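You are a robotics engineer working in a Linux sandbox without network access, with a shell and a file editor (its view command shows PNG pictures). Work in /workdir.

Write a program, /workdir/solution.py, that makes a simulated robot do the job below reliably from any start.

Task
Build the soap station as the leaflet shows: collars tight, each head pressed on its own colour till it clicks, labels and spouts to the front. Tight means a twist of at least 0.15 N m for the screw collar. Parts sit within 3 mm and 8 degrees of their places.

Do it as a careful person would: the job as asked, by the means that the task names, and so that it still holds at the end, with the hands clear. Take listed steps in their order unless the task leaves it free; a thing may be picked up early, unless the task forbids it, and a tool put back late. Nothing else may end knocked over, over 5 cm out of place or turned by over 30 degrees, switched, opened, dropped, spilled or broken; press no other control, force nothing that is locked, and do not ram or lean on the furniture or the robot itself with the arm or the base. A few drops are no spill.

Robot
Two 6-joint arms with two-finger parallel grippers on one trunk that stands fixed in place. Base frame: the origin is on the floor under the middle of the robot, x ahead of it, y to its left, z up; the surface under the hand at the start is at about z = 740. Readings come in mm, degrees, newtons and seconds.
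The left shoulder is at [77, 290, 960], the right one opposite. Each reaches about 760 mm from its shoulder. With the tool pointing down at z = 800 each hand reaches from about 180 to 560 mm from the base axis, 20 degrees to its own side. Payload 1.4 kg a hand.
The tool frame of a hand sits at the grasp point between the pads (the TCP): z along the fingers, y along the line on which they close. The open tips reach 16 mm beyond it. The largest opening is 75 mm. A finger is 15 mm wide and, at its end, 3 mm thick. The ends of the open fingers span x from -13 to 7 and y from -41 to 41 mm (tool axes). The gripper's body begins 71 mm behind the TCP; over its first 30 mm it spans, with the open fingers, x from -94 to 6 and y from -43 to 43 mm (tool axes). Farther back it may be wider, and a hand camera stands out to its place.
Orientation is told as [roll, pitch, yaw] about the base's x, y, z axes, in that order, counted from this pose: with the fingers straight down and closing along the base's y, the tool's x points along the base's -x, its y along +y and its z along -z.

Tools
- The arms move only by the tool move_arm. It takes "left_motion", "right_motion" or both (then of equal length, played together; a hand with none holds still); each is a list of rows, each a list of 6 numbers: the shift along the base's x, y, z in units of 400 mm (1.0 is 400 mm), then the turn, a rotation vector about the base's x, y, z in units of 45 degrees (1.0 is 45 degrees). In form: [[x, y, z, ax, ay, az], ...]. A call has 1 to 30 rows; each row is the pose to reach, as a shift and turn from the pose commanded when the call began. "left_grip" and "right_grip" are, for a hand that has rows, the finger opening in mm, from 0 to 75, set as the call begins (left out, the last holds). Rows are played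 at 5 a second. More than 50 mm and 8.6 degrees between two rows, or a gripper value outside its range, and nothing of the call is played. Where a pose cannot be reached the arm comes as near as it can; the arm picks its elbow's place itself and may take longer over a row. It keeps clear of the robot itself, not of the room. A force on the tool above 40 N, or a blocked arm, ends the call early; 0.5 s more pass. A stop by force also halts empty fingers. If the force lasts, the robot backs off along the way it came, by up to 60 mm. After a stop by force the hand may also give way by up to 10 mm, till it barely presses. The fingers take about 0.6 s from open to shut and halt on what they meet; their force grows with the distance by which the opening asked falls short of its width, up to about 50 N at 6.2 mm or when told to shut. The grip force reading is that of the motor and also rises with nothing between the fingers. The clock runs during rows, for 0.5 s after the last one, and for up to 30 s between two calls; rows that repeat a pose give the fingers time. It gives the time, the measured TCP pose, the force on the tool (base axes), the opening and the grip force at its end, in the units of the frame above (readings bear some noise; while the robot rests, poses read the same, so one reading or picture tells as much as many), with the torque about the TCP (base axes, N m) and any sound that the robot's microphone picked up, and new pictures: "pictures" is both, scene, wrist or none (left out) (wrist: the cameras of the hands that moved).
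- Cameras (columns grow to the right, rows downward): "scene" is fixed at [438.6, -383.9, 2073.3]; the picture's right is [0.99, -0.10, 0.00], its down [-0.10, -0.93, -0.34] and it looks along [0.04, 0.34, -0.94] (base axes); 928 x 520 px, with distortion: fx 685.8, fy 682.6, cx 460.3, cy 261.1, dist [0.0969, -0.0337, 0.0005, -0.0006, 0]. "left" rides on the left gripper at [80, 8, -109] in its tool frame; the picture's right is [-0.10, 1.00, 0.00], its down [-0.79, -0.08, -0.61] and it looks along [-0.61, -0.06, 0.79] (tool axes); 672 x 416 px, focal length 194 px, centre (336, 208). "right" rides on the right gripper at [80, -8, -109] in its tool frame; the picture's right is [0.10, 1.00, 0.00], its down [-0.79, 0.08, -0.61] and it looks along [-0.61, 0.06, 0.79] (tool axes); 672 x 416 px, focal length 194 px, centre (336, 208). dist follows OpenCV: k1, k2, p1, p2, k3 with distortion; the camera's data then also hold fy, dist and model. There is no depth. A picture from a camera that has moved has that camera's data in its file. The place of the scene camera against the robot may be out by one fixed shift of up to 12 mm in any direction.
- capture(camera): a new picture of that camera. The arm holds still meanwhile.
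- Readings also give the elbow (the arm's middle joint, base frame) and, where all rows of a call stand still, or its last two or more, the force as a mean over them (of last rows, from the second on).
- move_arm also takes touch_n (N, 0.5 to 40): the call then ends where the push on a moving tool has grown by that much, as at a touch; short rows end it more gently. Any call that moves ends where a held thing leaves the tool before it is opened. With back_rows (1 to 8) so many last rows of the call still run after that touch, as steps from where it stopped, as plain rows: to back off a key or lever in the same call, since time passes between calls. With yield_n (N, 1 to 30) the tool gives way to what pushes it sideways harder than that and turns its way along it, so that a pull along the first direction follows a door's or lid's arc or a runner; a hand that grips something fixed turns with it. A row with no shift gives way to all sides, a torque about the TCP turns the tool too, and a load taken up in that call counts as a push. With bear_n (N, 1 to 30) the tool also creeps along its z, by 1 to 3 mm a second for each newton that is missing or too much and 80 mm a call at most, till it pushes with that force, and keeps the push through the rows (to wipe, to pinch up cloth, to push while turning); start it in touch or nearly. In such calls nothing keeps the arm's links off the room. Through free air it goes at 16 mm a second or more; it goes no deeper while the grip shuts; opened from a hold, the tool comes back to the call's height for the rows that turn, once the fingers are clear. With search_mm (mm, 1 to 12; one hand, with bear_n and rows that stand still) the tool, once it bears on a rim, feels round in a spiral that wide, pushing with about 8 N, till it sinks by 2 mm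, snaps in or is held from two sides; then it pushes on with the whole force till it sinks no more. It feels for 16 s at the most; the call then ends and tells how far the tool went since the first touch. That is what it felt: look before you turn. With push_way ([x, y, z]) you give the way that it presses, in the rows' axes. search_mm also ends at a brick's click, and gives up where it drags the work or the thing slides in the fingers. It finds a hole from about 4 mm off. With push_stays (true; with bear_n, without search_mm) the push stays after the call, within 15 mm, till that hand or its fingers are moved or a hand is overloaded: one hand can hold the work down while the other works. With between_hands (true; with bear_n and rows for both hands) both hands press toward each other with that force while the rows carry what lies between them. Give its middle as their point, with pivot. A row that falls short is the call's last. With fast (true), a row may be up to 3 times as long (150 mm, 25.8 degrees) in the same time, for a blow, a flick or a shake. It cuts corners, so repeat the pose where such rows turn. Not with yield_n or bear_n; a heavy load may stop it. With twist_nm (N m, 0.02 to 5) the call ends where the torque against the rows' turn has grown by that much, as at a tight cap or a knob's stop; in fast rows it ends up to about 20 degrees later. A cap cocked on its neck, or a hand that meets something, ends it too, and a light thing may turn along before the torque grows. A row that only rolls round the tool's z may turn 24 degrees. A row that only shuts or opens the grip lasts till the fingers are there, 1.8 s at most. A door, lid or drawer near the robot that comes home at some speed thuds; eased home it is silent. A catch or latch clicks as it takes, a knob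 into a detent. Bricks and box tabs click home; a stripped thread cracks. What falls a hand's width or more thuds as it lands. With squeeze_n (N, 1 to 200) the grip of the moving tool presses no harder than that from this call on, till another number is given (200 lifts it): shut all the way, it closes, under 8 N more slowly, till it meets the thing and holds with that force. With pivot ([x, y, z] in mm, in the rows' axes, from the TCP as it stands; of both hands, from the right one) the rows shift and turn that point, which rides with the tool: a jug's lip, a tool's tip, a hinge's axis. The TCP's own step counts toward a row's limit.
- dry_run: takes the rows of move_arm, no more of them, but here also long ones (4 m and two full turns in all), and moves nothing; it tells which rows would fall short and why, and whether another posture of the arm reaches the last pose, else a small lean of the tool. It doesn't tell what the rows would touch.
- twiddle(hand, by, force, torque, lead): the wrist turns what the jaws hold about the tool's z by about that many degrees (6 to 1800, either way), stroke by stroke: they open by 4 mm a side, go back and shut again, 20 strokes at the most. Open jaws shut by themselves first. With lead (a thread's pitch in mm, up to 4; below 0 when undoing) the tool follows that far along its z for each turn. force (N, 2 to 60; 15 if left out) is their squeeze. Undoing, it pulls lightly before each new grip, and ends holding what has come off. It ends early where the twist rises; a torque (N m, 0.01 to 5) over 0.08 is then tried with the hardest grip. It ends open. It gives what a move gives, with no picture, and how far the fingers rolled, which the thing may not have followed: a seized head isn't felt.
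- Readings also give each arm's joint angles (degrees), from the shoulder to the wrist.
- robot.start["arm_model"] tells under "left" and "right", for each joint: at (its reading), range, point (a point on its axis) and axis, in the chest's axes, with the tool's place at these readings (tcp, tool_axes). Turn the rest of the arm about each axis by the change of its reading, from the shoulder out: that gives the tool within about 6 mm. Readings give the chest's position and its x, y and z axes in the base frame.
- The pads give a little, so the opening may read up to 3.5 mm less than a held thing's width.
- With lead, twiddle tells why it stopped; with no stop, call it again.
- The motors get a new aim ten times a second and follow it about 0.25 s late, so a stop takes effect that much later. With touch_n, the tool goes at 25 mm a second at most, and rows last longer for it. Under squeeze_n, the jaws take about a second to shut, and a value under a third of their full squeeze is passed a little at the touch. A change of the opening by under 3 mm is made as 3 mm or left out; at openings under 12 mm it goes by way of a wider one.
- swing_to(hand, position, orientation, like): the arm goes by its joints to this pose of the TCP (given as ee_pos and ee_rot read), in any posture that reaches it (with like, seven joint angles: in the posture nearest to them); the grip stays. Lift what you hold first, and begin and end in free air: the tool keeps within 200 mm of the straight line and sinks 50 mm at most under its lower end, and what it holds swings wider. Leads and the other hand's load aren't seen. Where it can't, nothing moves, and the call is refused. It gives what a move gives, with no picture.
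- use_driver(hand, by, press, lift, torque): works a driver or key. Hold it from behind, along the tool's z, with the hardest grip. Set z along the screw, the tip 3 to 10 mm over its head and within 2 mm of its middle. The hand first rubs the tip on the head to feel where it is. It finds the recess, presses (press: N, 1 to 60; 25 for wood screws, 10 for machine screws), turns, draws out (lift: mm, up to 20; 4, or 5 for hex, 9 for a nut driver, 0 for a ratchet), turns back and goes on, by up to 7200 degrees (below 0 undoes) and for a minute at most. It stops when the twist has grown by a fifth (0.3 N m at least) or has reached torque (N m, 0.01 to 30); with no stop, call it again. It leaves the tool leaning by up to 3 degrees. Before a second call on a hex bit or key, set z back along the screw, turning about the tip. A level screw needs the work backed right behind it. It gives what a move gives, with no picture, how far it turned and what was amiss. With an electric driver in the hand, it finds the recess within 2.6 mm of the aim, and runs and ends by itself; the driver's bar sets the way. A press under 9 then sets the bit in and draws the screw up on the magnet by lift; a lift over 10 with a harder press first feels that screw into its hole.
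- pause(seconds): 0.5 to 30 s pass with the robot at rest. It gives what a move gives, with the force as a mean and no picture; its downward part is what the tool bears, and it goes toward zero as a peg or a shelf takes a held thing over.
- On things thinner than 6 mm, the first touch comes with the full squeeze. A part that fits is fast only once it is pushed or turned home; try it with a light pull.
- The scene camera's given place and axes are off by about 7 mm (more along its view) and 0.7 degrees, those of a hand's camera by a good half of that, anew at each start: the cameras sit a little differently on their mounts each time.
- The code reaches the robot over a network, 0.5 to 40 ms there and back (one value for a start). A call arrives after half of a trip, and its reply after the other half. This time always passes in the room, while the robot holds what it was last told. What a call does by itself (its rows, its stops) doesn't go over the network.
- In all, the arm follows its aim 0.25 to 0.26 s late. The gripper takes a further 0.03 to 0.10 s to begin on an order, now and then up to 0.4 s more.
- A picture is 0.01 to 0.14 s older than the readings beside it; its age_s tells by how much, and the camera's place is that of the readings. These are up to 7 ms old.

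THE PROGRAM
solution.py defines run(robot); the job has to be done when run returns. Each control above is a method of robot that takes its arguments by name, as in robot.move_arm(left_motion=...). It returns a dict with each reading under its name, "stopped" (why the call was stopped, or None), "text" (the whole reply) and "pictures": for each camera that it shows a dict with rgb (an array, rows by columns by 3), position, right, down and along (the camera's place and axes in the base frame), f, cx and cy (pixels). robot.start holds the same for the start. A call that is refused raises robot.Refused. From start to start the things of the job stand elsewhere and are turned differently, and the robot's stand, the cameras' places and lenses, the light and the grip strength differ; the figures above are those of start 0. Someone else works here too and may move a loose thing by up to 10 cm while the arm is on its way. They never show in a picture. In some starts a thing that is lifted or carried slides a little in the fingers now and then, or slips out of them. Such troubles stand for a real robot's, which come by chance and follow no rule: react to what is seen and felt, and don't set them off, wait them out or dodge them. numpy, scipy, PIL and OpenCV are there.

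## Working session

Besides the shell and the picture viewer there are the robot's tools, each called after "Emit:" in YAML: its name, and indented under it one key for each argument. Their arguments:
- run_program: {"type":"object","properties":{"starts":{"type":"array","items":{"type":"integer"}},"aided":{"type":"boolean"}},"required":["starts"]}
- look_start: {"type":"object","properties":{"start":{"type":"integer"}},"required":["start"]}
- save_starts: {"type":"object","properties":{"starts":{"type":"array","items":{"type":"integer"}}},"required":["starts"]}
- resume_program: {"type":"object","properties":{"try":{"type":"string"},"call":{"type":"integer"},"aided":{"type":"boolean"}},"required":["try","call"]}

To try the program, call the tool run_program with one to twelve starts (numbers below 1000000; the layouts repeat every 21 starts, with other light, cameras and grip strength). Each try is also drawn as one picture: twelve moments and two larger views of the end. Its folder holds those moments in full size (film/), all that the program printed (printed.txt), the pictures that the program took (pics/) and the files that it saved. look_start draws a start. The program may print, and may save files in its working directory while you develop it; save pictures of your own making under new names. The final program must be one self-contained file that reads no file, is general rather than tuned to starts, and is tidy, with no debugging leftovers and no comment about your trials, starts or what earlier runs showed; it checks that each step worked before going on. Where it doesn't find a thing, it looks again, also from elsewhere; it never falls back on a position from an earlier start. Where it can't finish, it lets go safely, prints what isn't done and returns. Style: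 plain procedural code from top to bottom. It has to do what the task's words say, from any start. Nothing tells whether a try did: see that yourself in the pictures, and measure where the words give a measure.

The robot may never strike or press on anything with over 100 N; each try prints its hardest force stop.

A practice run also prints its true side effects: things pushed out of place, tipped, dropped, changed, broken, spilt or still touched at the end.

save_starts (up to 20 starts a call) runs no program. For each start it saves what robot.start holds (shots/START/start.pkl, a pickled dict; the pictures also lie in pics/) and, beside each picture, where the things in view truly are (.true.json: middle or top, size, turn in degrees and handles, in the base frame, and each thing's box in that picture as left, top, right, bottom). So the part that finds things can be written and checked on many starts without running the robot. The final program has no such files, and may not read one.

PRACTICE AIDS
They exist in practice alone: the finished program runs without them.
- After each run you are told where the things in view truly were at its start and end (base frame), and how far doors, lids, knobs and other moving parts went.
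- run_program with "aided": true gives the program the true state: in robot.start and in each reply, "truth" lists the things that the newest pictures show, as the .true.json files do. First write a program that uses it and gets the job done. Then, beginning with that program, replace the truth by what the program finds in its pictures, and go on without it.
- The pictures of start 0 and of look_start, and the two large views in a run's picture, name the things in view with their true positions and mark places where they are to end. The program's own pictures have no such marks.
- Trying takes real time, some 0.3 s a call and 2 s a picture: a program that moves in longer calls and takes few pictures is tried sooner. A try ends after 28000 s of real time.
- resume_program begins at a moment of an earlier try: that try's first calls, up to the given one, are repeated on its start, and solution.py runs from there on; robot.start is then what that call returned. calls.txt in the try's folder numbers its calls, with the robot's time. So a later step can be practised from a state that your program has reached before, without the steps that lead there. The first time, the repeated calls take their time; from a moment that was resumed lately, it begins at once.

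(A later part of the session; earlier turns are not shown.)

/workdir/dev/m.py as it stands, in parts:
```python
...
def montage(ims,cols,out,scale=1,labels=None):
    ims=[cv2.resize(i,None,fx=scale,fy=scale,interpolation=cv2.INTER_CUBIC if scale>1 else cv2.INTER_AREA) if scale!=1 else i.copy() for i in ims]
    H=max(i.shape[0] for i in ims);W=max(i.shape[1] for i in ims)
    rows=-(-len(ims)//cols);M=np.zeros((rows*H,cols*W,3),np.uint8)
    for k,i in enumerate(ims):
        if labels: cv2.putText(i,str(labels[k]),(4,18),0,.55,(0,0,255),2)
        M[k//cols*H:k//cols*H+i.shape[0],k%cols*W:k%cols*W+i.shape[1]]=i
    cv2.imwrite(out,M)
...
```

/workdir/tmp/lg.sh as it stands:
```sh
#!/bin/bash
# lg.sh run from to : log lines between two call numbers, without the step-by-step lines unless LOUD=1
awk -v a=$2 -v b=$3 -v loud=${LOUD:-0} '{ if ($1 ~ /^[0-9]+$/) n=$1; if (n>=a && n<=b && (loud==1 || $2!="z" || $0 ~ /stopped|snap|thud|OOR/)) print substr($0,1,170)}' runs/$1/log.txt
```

Emit:
run_program:
  starts: [106,111,113,116,117,118]
  aided: true

```text
start 106: the program ran to its end; ended at 1403 s after 886 calls; force stops 0; side effects: none; picture: runs/032_start106/film.png
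truly, at the start (base frame, mm): soap station holder middle [428.0, 101.0, 799.0], turned -93.0 degrees; locking bar middle [552.0, 123.0, 757.0], turned -89.0 degrees; soap bottle middle [317.0, 323.0, 799.0], turned 109.0 degrees; pump insert middle [575.0, -117.0, 808.0], turned -73.0 degrees; lotion bottle middle [609.0, 594.0, 799.0], turned -46.0 degrees; pump insert middle [593.0, -175.0, 808.0], turned -73.0 degrees; gel bottle middle [613.0, 300.0, 799.0], turned 91.0 degrees; pump insert middle [611.0, -232.0, 808.0], turned -73.0 degrees; screw collar middle [484.0, -105.0, 749.0], turned 117.0 degrees; pump head middle [431.0, 276.0, 749.0], turned -106.0 degrees; screw collar middle [402.0, -84.0, 749.0], turned -102.0 degrees; pump head middle [515.0, 342.0, 749.0], turned 110.0 degrees; screw collar middle [467.0, -248.0, 749.0], turned -60.0 degrees; pump head middle [450.0, 553.0, 749.0], turned 40.0 degrees; pump holder middle [593.0, -175.0, 790.0], turned -73.0 degrees
truly, at the end (base frame, mm): soap station holder middle [428.0, 101.0, 799.0], turned -93.0 degrees; locking bar middle [428.0, 101.0, 848.0], turned -93.0 degrees; soap bottle middle [432.0, 176.0, 811.0], turned -93.0 degrees; lotion bottle middle [429.0, 101.0, 811.0], turned -93.0 degrees; pump insert middle [428.0, 101.0, 838.0], turned -73.0 degrees; gel bottle middle [423.0, 26.0, 811.0], turned -93.0 degrees; pump insert middle [433.0, 176.0, 838.0], turned -67.0 degrees; screw collar middle [423.0, 26.0, 867.0], turned 95.0 degrees; pump head middle [419.0, 177.0, 901.0], turned -94.0 degrees; screw collar middle [432.0, 176.0, 867.0], turned 121.0 degrees; pump head middle [415.0, 102.0, 901.0], turned -93.0 degrees; screw collar middle [429.0, 101.0, 867.0], turned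 -61.0 degrees; pump head middle [410.0, 27.0, 901.0], turned -93.0 degrees
173 Trouble: the bar is no longer where it was
225 Trouble: the bar is no longer where it was
886 886 END 1403 s; fitted 13

start 111: the program ran to its end; ended at 1585 s after 1009 calls; force stops 0; side effects: none; picture: runs/032_start111/film.png
truly, at the start (base frame, mm): soap station holder middle [441.0, 72.0, 799.0], turned -78.0 degrees; locking bar middle [591.0, 80.0, 757.0], turned -92.0 degrees; soap bottle middle [394.0, 457.0, 799.0], turned 25.0 degrees; pump insert middle [548.0, -137.0, 808.0], turned -89.0 degrees; lotion bottle middle [629.0, 491.0, 799.0], turned 28.0 degrees; pump insert middle [549.0, -197.0, 808.0], turned -89.0 degrees; gel bottle middle [517.0, 377.0, 799.0], turned -86.0 degrees; pump insert middle [550.0, -257.0, 808.0], turned -89.0 degrees; screw collar middle [377.0, -146.0, 749.0], turned -151.0 degrees; pump head middle [378.0, 260.0, 749.0], turned -129.0 degrees; screw collar middle [469.0, -136.0, 749.0], turned -92.0 degrees; pump head middle [374.0, 351.0, 749.0], turned -103.0 degrees; screw collar middle [357.0, -246.0, 749.0], turned -77.0 degrees; pump head middle [476.0, 478.0, 749.0], turned -78.0 degrees; pump holder middle [549.0, -197.0, 790.0], turned -89.0 degrees; bar rest middle [591.0, 80.0, 746.0], turned -92.0 degrees
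truly, at the end (base frame, mm): soap station holder middle [441.0, 72.0, 799.0], turned -78.0 degrees; locking bar middle [440.0, 71.0, 848.0], turned -78.0 degrees; soap bottle middle [425.0, 144.0, 811.0], turned -78.0 degrees; lotion bottle middle [441.0, 71.0, 811.0], turned -78.0 degrees; pump insert middle [425.0, 144.0, 838.0], turned -86.0 degrees; gel bottle middle [457.0, -2.0, 811.0], turned -78.0 degrees; pump insert middle [457.0, -2.0, 838.0], turned -89.0 degrees; screw collar middle [457.0, -2.0, 867.0], turned 40.0 degrees; pump head middle [412.0, 142.0, 901.0], turned -77.0 degrees; screw collar middle [425.0, 144.0, 867.0], turned -116.0 degrees; pump head middle [428.0, 69.0, 901.0], turned -78.0 degrees; screw collar middle [441.0, 71.0, 867.0], turned -89.0 degrees; pump head middle [444.0, -5.0, 901.0], turned -77.0 degrees; pump holder middle [549.0, -197.0, 790.0], turned -89.0 degrees
101 Trouble: the orange bottle is no longer where it was
176 Trouble: the bar is no longer where it was
222 Trouble: the bar is no longer where it was
277 Trouble: the left hand was stopped: stopped in row 8 (left hand): the arm was blocked; the commanded pose is now the measured one
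354 Trouble: the holder is no longer where it was
1009 1009 END 1585 s; fitted 13

start 113: the program ran to its end; ended at 1105 s after 702 calls; force stops 0; side effects: none; picture: runs/032_start113/film.png
truly, at the start (base frame, mm): soap station holder middle [472.0, -18.0, 799.0], turned -99.0 degrees; locking bar middle [620.0, -11.0, 757.0], turned -70.0 degrees; soap bottle middle [756.0, 263.0, 799.0], turned -7.0 degrees; pump insert middle [634.0, -208.0, 808.0], turned -76.0 degrees; lotion bottle middle [573.0, 199.0, 799.0], turned 30.0 degrees; pump insert middle [649.0, -266.0, 808.0], turned -76.0 degrees; gel bottle middle [415.0, 246.0, 799.0], turned -179.0 degrees; pump insert middle [663.0, -324.0, 808.0], turned -76.0 degrees; screw collar middle [441.0, -224.0, 749.0], turned -105.0 degrees; pump head middle [492.0, 186.0, 749.0], turned 160.0 degrees; screw collar middle [523.0, -293.0, 749.0], turned -59.0 degrees; pump head middle [499.0, 327.0, 749.0], turned -81.0 degrees; screw collar middle [531.0, -233.0, 749.0], turned -108.0 degrees; pump head middle [444.0, 390.0, 749.0], turned -107.0 degrees
truly, at the end (base frame, mm): soap station holder middle [472.0, -18.0, 799.0], turned -99.0 degrees; locking bar middle [472.0, -18.0, 848.0], turned -99.0 degrees; soap bottle middle [483.0, 56.0, 811.0], turned -99.0 degrees; pump insert middle [482.0, 56.0, 838.0], turned -84.0 degrees; lotion bottle middle [471.0, -18.0, 811.0], turned -99.0 degrees; pump insert middle [461.0, -92.0, 838.0], turned -81.0 degrees; gel bottle middle [461.0, -92.0, 811.0], turned -99.0 degrees; pump insert middle [471.0, -18.0, 838.0], turned -71.0 degrees; screw collar middle [461.0, -92.0, 867.0], turned -112.0 degrees; pump head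 middle [470.0, 58.0, 901.0], turned -99.0 degrees; screw collar middle [471.0, -18.0, 867.0], turned -68.0 degrees; pump head middle [458.0, -16.0, 901.0], turned -99.0 degrees; screw collar middle [483.0, 56.0, 867.0], turned -112.0 degrees; pump head middle [448.0, -90.0, 901.0], turned -99.0 degrees; pump holder middle [649.0, -266.0, 790.0], turned -76.0 degrees
702 702 END 1105 s; fitted 13

start 116: the program ran to its end; ended at 161 s after 86 calls; force stops 0; side effects: none; picture: runs/032_start116/film.png
truly, at the start (base frame, mm): soap station holder middle [440.0, 32.0, 799.0], turned -99.0 degrees; locking bar middle [558.0, 52.0, 757.0], turned -94.0 degrees; soap bottle middle [558.0, 251.0, 799.0], turned 138.0 degrees; pump insert middle [536.0, -216.0, 808.0], turned -94.0 degrees; lotion bottle middle [565.0, 346.0, 799.0], turned -158.0 degrees; pump insert middle [531.0, -275.0, 808.0], turned -94.0 degrees; gel bottle middle [551.0, 425.0, 799.0], turned -66.0 degrees; pump insert middle [526.0, -335.0, 808.0], turned -94.0 degrees; screw collar middle [350.0, -155.0, 749.0], turned -101.0 degrees; pump head middle [435.0, 255.0, 749.0], turned 131.0 degrees; screw collar middle [537.0, -147.0, 749.0], turned 10.0 degrees; pump head middle [414.0, 355.0, 749.0], turned -63.0 degrees; screw collar middle [434.0, -212.0, 749.0], turned -94.0 degrees; pump head middle [439.0, 474.0, 749.0], turned 12.0 degrees; pump holder middle [531.0, -275.0, 790.0], turned -94.0 degrees; bar rest middle [558.0, 52.0, 746.0], turned -94.0 degrees
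truly, at the end (base frame, mm): soap station holder middle [440.0, 32.0, 799.0], turned -99.0 degrees; locking bar middle [558.0, 52.0, 757.0], turned -94.0 degrees; soap bottle middle [558.0, 251.0, 799.0], turned 138.0 degrees; pump insert middle [536.0, -216.0, 808.0], turned -94.0 degrees; lotion bottle middle [565.0, 346.0, 799.0], turned -158.0 degrees; pump insert middle [531.0, -275.0, 808.0], turned -94.0 degrees; gel bottle middle [551.0, 425.0, 799.0], turned -66.0 degrees; pump insert middle [526.0, -335.0, 808.0], turned -94.0 degrees; screw collar middle [350.0, -155.0, 749.0], turned -101.0 degrees; pump head middle [435.0, 255.0, 749.0], turned 131.0 degrees; screw collar middle [537.0, -147.0, 749.0], turned 10.0 degrees; pump head middle [414.0, 355.0, 749.0], turned -63.0 degrees; screw collar middle [434.0, -212.0, 749.0], turned -94.0 degrees; pump head middle [439.0, 474.0, 749.0], turned 12.0 degrees; pump holder middle [531.0, -275.0, 790.0], turned -94.0 degrees
85 Not done: the right hand was stopped: stopped in row 10 (right hand): the arm was blocked; the commanded pose is now the measured one, and the steps after it are left
86 86 END 161 s; fitted 0

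start 117: the program ran to its end; ended at 357 s after 211 calls; force stops 0; side effects: none; picture: runs/032_start117/film.png
truly, at the start (base frame, mm): soap station holder middle [477.0, 30.0, 799.0], turned -89.0 degrees; locking bar middle [591.0, 6.0, 757.0], turned -93.0 degrees; soap bottle middle [593.0, 285.0, 799.0], turned 119.0 degrees; pump insert middle [577.0, -246.0, 808.0], turned -93.0 degrees; lotion bottle middle [313.0, 333.0, 799.0], turned 118.0 degrees; pump insert middle [574.0, -306.0, 808.0], turned -93.0 degrees; gel bottle middle [333.0, -56.0, 799.0], turned 80.0 degrees; pump insert middle [572.0, -366.0, 808.0], turned -93.0 degrees; screw collar middle [453.0, -151.0, 749.0], turned 38.0 degrees; pump head middle [350.0, 194.0, 749.0], turned -107.0 degrees; screw collar middle [318.0, -297.0, 749.0], turned -85.0 degrees; pump head middle [499.0, 210.0, 749.0], turned -111.0 degrees; screw collar middle [369.0, -359.0, 749.0], turned -88.0 degrees; pump head middle [533.0, 370.0, 749.0], turned 138.0 degrees; pump holder middle [574.0, -306.0, 790.0], turned -93.0 degrees
truly, at the end (base frame, mm): soap station holder middle [477.0, 30.0, 799.0], turned -89.0 degrees; locking bar middle [587.0, 5.0, 757.0], turned -93.0 degrees; soap bottle middle [476.0, 105.0, 811.0], turned -89.0 degrees; pump insert middle [577.0, -246.0, 808.0], turned -93.0 degrees; lotion bottle middle [478.0, 30.0, 811.0], turned -89.0 degrees; pump insert middle [574.0, -306.0, 808.0], turned -93.0 degrees; gel bottle middle [479.0, -46.0, 811.0], turned -89.0 degrees; pump insert middle [572.0, -366.0, 808.0], turned -93.0 degrees; screw collar middle [453.0, -151.0, 749.0], turned 38.0 degrees; pump head middle [350.0, 194.0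, 749.0], turned -107.0 degrees; screw collar middle [318.0, -297.0, 749.0], turned -85.0 degrees; pump head middle [499.0, 210.0, 749.0], turned -111.0 degrees; screw collar middle [369.0, -359.0, 749.0], turned -88.0 degrees; pump head middle [533.0, 370.0, 749.0], turned 138.0 degrees; bar rest middle [590.0, 6.0, 746.0], turned -93.0 degrees; soap station leaflet middle [815.0, -101.0, 873.0], turned -93.0 degrees
158 Trouble: the bar is no longer where it was
211 Trouble: the bar is no longer where it was
211 Trouble: the right hand has no free way
211 Trouble: the right hand has no free way
211 Trouble: the right hand has no free way
211 Trouble: the right hand has no free way
211 Trouble: the right hand has no free way
211 Trouble: the right hand has no free way
211 Not done: the bar for the middle pocket could not be fitted, and the steps after it are left
211 Not done: the right hand has no free way
211 211 END 357 s; fitted 3

start 118: the program ran to its end; ended at 1110 s after 694 calls; force stops 0; side effects: none; picture: runs/032_start118/film.png
truly, at the start (base frame, mm): soap station holder middle [443.0, 66.0, 799.0], turned -102.0 degrees; locking bar middle [582.0, 73.0, 757.0], turned -78.0 degrees; soap bottle middle [736.0, 235.0, 799.0], turned 166.0 degrees; pump insert middle [654.0, -164.0, 808.0], turned -67.0 degrees; lotion bottle middle [628.0, 347.0, 799.0], turned -23.0 degrees; pump insert middle [678.0, -219.0, 808.0], turned -67.0 degrees; gel bottle middle [463.0, 284.0, 799.0], turned 162.0 degrees; pump insert middle [701.0, -274.0, 808.0], turned -67.0 degrees; screw collar middle [470.0, -163.0, 749.0], turned -139.0 degrees; pump head middle [578.0, 270.0, 749.0], turned -97.0 degrees; screw collar middle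 [460.0, -265.0, 749.0], turned -95.0 degrees; pump head middle [528.0, 357.0, 749.0], turned -86.0 degrees; screw collar middle [567.0, -341.0, 749.0], turned 144.0 degrees; pump head middle [440.0, 442.0, 749.0], turned 34.0 degrees; bar rest middle [582.0, 73.0, 746.0], turned -78.0 degrees
truly, at the end (base frame, mm): soap station holder middle [443.0, 66.0, 799.0], turned -102.0 degrees; locking bar middle [443.0, 65.0, 848.0], turned -103.0 degrees; soap bottle middle [459.0, 139.0, 811.0], turned -102.0 degrees; pump insert middle [443.0, 66.0, 838.0], turned -60.0 degrees; lotion bottle middle [442.0, 65.0, 811.0], turned -102.0 degrees; pump insert middle [459.0, 139.0, 838.0], turned -69.0 degrees; gel bottle middle [427.0, -8.0, 811.0], turned -102.0 degrees; screw collar middle [459.0, 139.0, 867.0], turned -142.0 degrees; pump head middle [446.0, 142.0, 901.0], turned -102.0 degrees; screw collar middle [442.0, 65.0, 867.0], turned -112.0 degrees; pump head middle [429.0, 68.0, 901.0], turned -102.0 degrees; screw collar middle [427.0, -8.0, 867.0], turned 141.0 degrees; pump head middle [414.0, -5.0, 901.0], turned -102.0 degrees
694 694 END 1110 s; fitted 13
```

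```bash
cd /workdir; echo 106; tmp/lg.sh 032_start106 160 260 | head -60; echo; echo 117; tmp/lg.sh 032_start117 135 212 | head -50
```

```text
106
    161 TRUE gel bottle on holder [74.1 -0.1] foot 16.0 yaw 1 tilt 1
    161 fit teal bottle 1 0.35 68 [-0.1 -0.3  0.1  0.4 -0.2  0.1]
161 let_go 
163 state 282 s cpu 41
163 check 
    164 TRUE gel bottle on holder [75.1 -0.1] foot 12.0 yaw 0 tilt 0
    164 fit holder 4 0.4 276 [ 0.1  0.1  0.5 -0.9  1.7  0.9]
    164 fit teal bottle 1 0.5 82 [ 0.1  0.5 -0.3  0.9  0.2 -1.7]
164 check_label 
164 state 282 s cpu 41
164 take left bar w42 [-19.9 535.8 765.2 110.4 -15.    0. ] in thing [  0. -15.   0.]
    167 TRUE locking bar on holder [-28.5 122.7] foot 12.0 yaw 4 tilt 0
167 take_stock 
    167 fit bar 1 0.41 227 [ 0.2 -0.  -0.1  3.   4.7 -5.8]
    173 TRUE locking bar on holder [-28.5 122.7] foot 12.0 yaw 4 tilt 0
    173 fit bar 1 0.0 211 [ 0.1 -0.   0.  -0.   0.4 -0. ]
Trouble: the bar is no longer where it was
173 state 300 s cpu 45
173 search bar
217 take left bar w42 [-19.6 533.8 765.5 -69.2  30.    0. ] in thing [-180.   30.    0.]
    219 TRUE locking bar on holder [-29.4 121.6] foot 12.0 yaw 4 tilt 0
219 take_stock 
    219 fit bar 1 0.42 162 [ 0.3 -0.6 -0.4  4.2  6.8 -7.4]
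    225 TRUE locking bar on holder [-29.3 119.6] foot 12.0 yaw 4 tilt 0
    225 fit bar 1 0.03 143 [-0.  -0.1  0.1  0.1 -0.6 -0.3]
Trouble: the bar is no longer where it was
225 state 390 s cpu 53
225 search bar

117
    146 TRUE lotion bottle on holder [0. 1.] foot 15.0 yaw 0 tilt 0
    146 fit orange bottle 1 0.29 69 [ 0.1 -1.1 -0.4  1.1  0.1  0.6]
146 let_go 
148 state 243 s cpu 38
148 check 
    149 TRUE lotion bottle on holder [0. 1.] foot 12.0 yaw 0 tilt 0
    149 fit holder 4 0.47 362 [ 0.2 -0.4  0.1 -0.   0.9  1.1]
    149 fit orange bottle 1 0.47 81 [-0.2  0.5 -0.3  0.2 -0.1 -1.2]
149 check_label 
149 state 243 s cpu 38
149 take right bar w42 [ 29.  601.6 763.7  57.7  50.    0. ] in thing [ 0. 50.  0.]
    152 TRUE locking bar on holder [ 26.  113.6] foot 12.0 yaw -4 tilt 0
152 take_stock 
    152 fit bar 1 0.59 137 [ 0.1 -0.6  0.7  6.4 -1.4 -1.6]
    158 TRUE locking bar on holder [ 26.  113.6] foot 12.0 yaw -4 tilt 0
    158 fit bar 1 0.12 50 [-0.1 -0.5 -0.1  0.2 -0.4  0.9]
Trouble: the bar is no longer where it was
158 state 264 s cpu 42
158 search bar
202 take right bar w42 [  27.3  590.5  765.2 -121.   -30.     0. ] in thing [-180.  -30.    0.]
    205 TRUE locking bar on holder [ 26.9 109.5] foot 12.0 yaw -4 tilt 0
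205 take_stock 
    205 fit bar 1 0.3 256 [ 0.  -0.3  0.4  4.4  0.6  0.5]
    211 TRUE locking bar on holder [ 26.9 109.5] foot 12.0 yaw -4 tilt 0
    211 fit bar 1 0.17 241 [ 0.1  0.2  0.  -0.3  0.9  0.8]
Trouble: the bar is no longer where it was
211 state 357 s cpu 49
211 search bar
Trouble: the right hand has no free way
211 search bar
Trouble: the right hand has no free way
211 search bar
Trouble: the right hand has no free way
211 search bar
Trouble: the right hand has no free way
211 search bar
Trouble: the right hand has no free way
211 search bar
Trouble: the right hand has no free way
Not done: the bar for the middle pocket could not be fitted, and the steps after it are left
Not done: the right hand has no free way
211 END 357 s; fitted 3
```

```bash
cd /workdir; echo 116; tmp/lg.sh 032_start116 0 90 | head -30; echo; echo 111;  tmp/lg.sh 032_start111 92 105; tmp/lg.sh 032_start111 165 400 | head -90
```

```text
116
0 survey 
37 make_sure_of_front holder
37 make_sure_of_front purple bottle
41 make_sure_of_front orange bottle
41 make_sure_of_front teal bottle
41 search collar 3
      85 z 178.4 lag [0. 0. 0.] yaw 18 F [-11.7, 0.3, -0.4] Mz -0.02 op 75.0 stopped in row 10 (right hand): the arm was blocked; the commanded pose is now the measured o
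Not done: the right hand was stopped: stopped in row 10 (right hand): the arm was blocked; the commanded pose is now the measured one, and the steps after it are left
86 END 161 s; fitted 0

111
    96 TRUE soap bottle on holder [-74.5   0.5] foot 14.0 yaw 0 tilt 1
    96 fit purple bottle 1 0.41 74 [-0.2 -0.1 -0.4 -0.2 -0.3  0.3]
96 let_go 
98 state 172 s cpu 34
98 check 
    99 TRUE soap bottle on holder [-75.7  -0.3] foot 12.0 yaw 0 tilt 0
    99 fit holder 3 0.52 402 [ 0.3 -0.1  0.2 -1.3  1.3 -0.3]
    99 fit purple bottle 1 0.57 65 [ 0.2 -0.1 -0.5 -0.1  0.1  0. ]
99 check_label 
99 state 172 s cpu 35
99 take left orange bottle w48 [ 18.9 583.  814.9   9.   30.    0. ] in thing [ 0. 30.  0.]
    101 TRUE lotion bottle on holder [-370.8  271. ] foot 0.0 yaw 106 tilt 0
101 take_stock 
    101 fit orange bottle 1 0.14 138 [-0.5 -0.2  3.1  2.9 -2.   2.7]
Trouble: the orange bottle is no longer where it was
101 state 178 s cpu 36
101 search orange bottle
    171 TRUE lotion bottle on holder [0. 0.] foot 12.0 yaw -1 tilt 0
    171 fit orange bottle 1 0.61 60 [-0.1 -0.6  1.   1.1 -0.3 -0.1]
171 let_go 
173 state 286 s cpu 41
173 check 
    174 TRUE lotion bottle on holder [0. 0.] foot 12.0 yaw -1 tilt 0
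    174 fit holder 4 0.41 338 [-0.3 -0.4 -0.1 -1.1  0.5  0.2]
    174 fit orange bottle 1 0.53 101 [-0.3 -0.9 -0.4  1.6 -0.2  0.2]
174 check_label 
174 state 286 s cpu 41
174 take left bar w42 [-22.7 559.  765.5 -58.8  30.    0. ] in thing [-170.1   30.     0. ]
    176 TRUE locking bar on holder [ 23.4 148.4] foot 12.0 yaw -14 tilt 0
176 take_stock 
Trouble: the bar is no longer where it was
176 state 292 s cpu 44
176 search bar
219 take left bar w42 [-22.4 559.  764.3 -69.3  45.    0. ] in thing [-180.   45.    0.]
    222 TRUE locking bar on holder [ 23.4 148.4] foot 12.0 yaw -14 tilt 0
222 take_stock 
    222 fit bar 1 0.2 147 [ -0.1   0.1  -0.   -8.4 -10.5   0.4]
Trouble: the bar is no longer where it was
222 state 374 s cpu 53
222 search bar
265 take left bar w42 [-20.1 551.3 765.2 108.4 -30.    0. ] in thing [  0. -30.   0.]
    267 TRUE locking bar on holder [ 23.4 148.4] foot 12.0 yaw -14 tilt 0
267 take_stock 
    267 fit bar 1 0.48 248 [-0.2  0.3 -0.2 -1.2 -6.6  3.7]
    273 TRUE locking bar on holder [ 23.4 148.4] foot 12.0 yaw -14 tilt 0
    273 fit bar 1 0.37 244 [-0.3 -0.2  0.2  1.4 -1.7 -1.5]
    276 TRUE locking bar on holder [ 22.7 145.5] foot 55.0 yaw -14 tilt 0
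    276 fit bar 1 0.8 185 [ 0.1 -0.1  0.3  0.7 -0.5  0.1]
276 set_down 
      277 z 186.9 lag [0. 0. 0.] yaw 128 F [-0.1, 0.3, 0.2] Mz -0.07 op 41.5 stopped in row 8 (left hand): the arm was blocked; the commanded pose is now the measured one
Trouble: the left hand was stopped: stopped in row 8 (left hand): the arm was blocked; the commanded pose is now the measured one
277 state 463 s cpu 62
277 set_down 
    279 TRUE locking bar on holder [ 16.7 136.5] foot 28.0 yaw -14 tilt 3
    279 fit bar 1 0.48 189 [ 0.3  0.2  0.   0.1  0.  -0.3]
279 lower 
290 let_go 
292 take right bar w42 [ 35.7 644.1 765.8  35.1  50.1  -0.7] in thing [-18.4  50.    0. ]
    295 TRUE locking bar on holder [ 24.8 150.1] foot 12.0 yaw -14 tilt 0
295 take_stock 
    295 fit bar 1 0.71 139 [ 0.1 -0.6 -0.1 -1.3  6.2 -2.4]
    301 TRUE locking bar on holder [ 24.8 150.1] foot 12.0 yaw -14 tilt 0
    301 fit bar 1 0.63 78 [-0.1 -0.1  0.1  0.   1.1  0.2]
    304 TRUE locking bar on holder [ 26.3 147.8] foot 47.0 yaw -33 tilt 1
    304 fit bar 1 0.34 58 [ 1.2  0.1 -0.4  0.2  0.2 -0.3]
304 set_down 
    306 TRUE locking bar on holder [-35.5   1.4] foot 168.0 yaw -2 tilt 1
    306 fit bar 1 0.33 63 [ 1.   1.8 -1.6 -0.2  0.1 -2.8]
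306 lower 
316 let_go 
318 state 533 s cpu 72
318 take left bar w42 [-28.  406.  882.  -49.5   0.    0. ] in thing [-180.    0.    0.]
    321 TRUE locking bar on holder [-39.8   0.3] foot 130.0 yaw 1 tilt 0
321 take_stock 
    321 fit bar 1 0.7 231 [ 0.2 -0.1  0.8  2.5 -0.8  0. ]
    327 TRUE locking bar on holder [-39.8   0.3] foot 130.0 yaw 1 tilt 0
    327 fit bar 1 0.68 226 [ 0.1  0.1  0.1  0.3 -0.3  0.6]
    330 TRUE locking bar on holder [-38.6   1.1] foot 172.0 yaw 1 tilt 0
    330 fit bar 1 0.73 171 [-0.3  0.5  0.2  0.4  0.4 -0.1]
330 line_up [-31.9 432.5 852.4 -46.   -0.8  -0.4]
    332 TRUE locking bar on holder [ 8.9 51.3] foot 119.0 yaw 0 tilt 2
    332 fit bar 1 0.55 187 [ 0.1 -0.2 -0.  -0.1  0.   0.3]
    332 fit holder 4 0.03 219 [ 0.2  0.6 -0.3 -6.5  1.6 -4.2]
    332 fit holder 4 0.44 230 [ 2.5 -3.2 -0.1 20.6 18.9 13.8]
    EST bar [  8.4  48.4 126.4] 179.9 ERR bar [-0.6 -3.   3.8] lean 4
    335 TRUE locking bar on holder [ 15.2 -24.7] foot 148.0 yaw 0 tilt 3
    335 fit bar 1 0.73 182 [-0.1  0.1 -0.  -0.   0.  -0.2]
    335 fit holder 4 0.05 208 [-0.1  0.1  0.2 -2.  -1.  -1.8]
    EST bar [  5.2 -36.9 145. ] 179.3 ERR bar [ -9.7 -12.4  -8.6] lean 2
    338 TRUE locking bar on holder [14.1 13.4] foot 142.0 yaw 0 tilt 3
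    338 fit bar 1 0.57 177 [ 0.3 -0.1 -0.1 -0.1 -0.1 -0.1]
    338 fit holder 4 0.02 100 [-0.   0.   0.   0.4 -0.1 -0.1]
    EST bar [  3.    2.5 136.9] 179.8 ERR bar [-10.9 -10.9 -10.6] lean 2
339 lower 
    351 TRUE locking bar on holder [10.7 12. ] foot 129.0 yaw 0 tilt 3
    351 fit bar 1 0.53 187 [-0.2 -0.6 -0.   0.2 -0.   0.4]
352 line_up [-31.8 432.5 852.  -45.9  -0.1  -0.2]
    354 TRUE locking bar on holder [ 4.7 46. ] foot 137.0 yaw 0 tilt 2
    354 fit bar 1 0.58 180 [-0.1  0.1 -0.  -0.1  0.  -0.1]
    354 fit holder 4 0.09 230 [ 1.  -0.3 -0.2 -0.6 10.6  4.5]
    354 fit holder 4 0.22 232 [-0.5 -0.2  3.7  8.3 14.4  9.9]
Trouble: the holder is no longer where it was
354 state 586 s cpu 78
354 set_down 
    356 TRUE locking bar on holder [-31.3   6.7] foot 180.0 yaw 0 tilt 1
    356 fit bar 1 0.64 197 [ 0.3 -0.2 -0.1 -0.1  0.1 -0. ]
356 lower 
```

```bash
cd /workdir; python - <<'E'
import sys;sys.path.insert(0,'dev')
from m import montage;import cv2
L=[('106',167),('106',173),('106',219),('106',225),('117',152),('117',158),('117',211),('111',101),('111',222)]
ims=[cv2.resize(cv2.imread(f'runs/032_start{s}/ov/{n:03d}.jpg'),None,fx=.6,fy=.6,interpolation=cv2.INTER_AREA) for s,n in L]
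montage(ims,3,'tmp/m.png')
E
```

```text
(no output)
```

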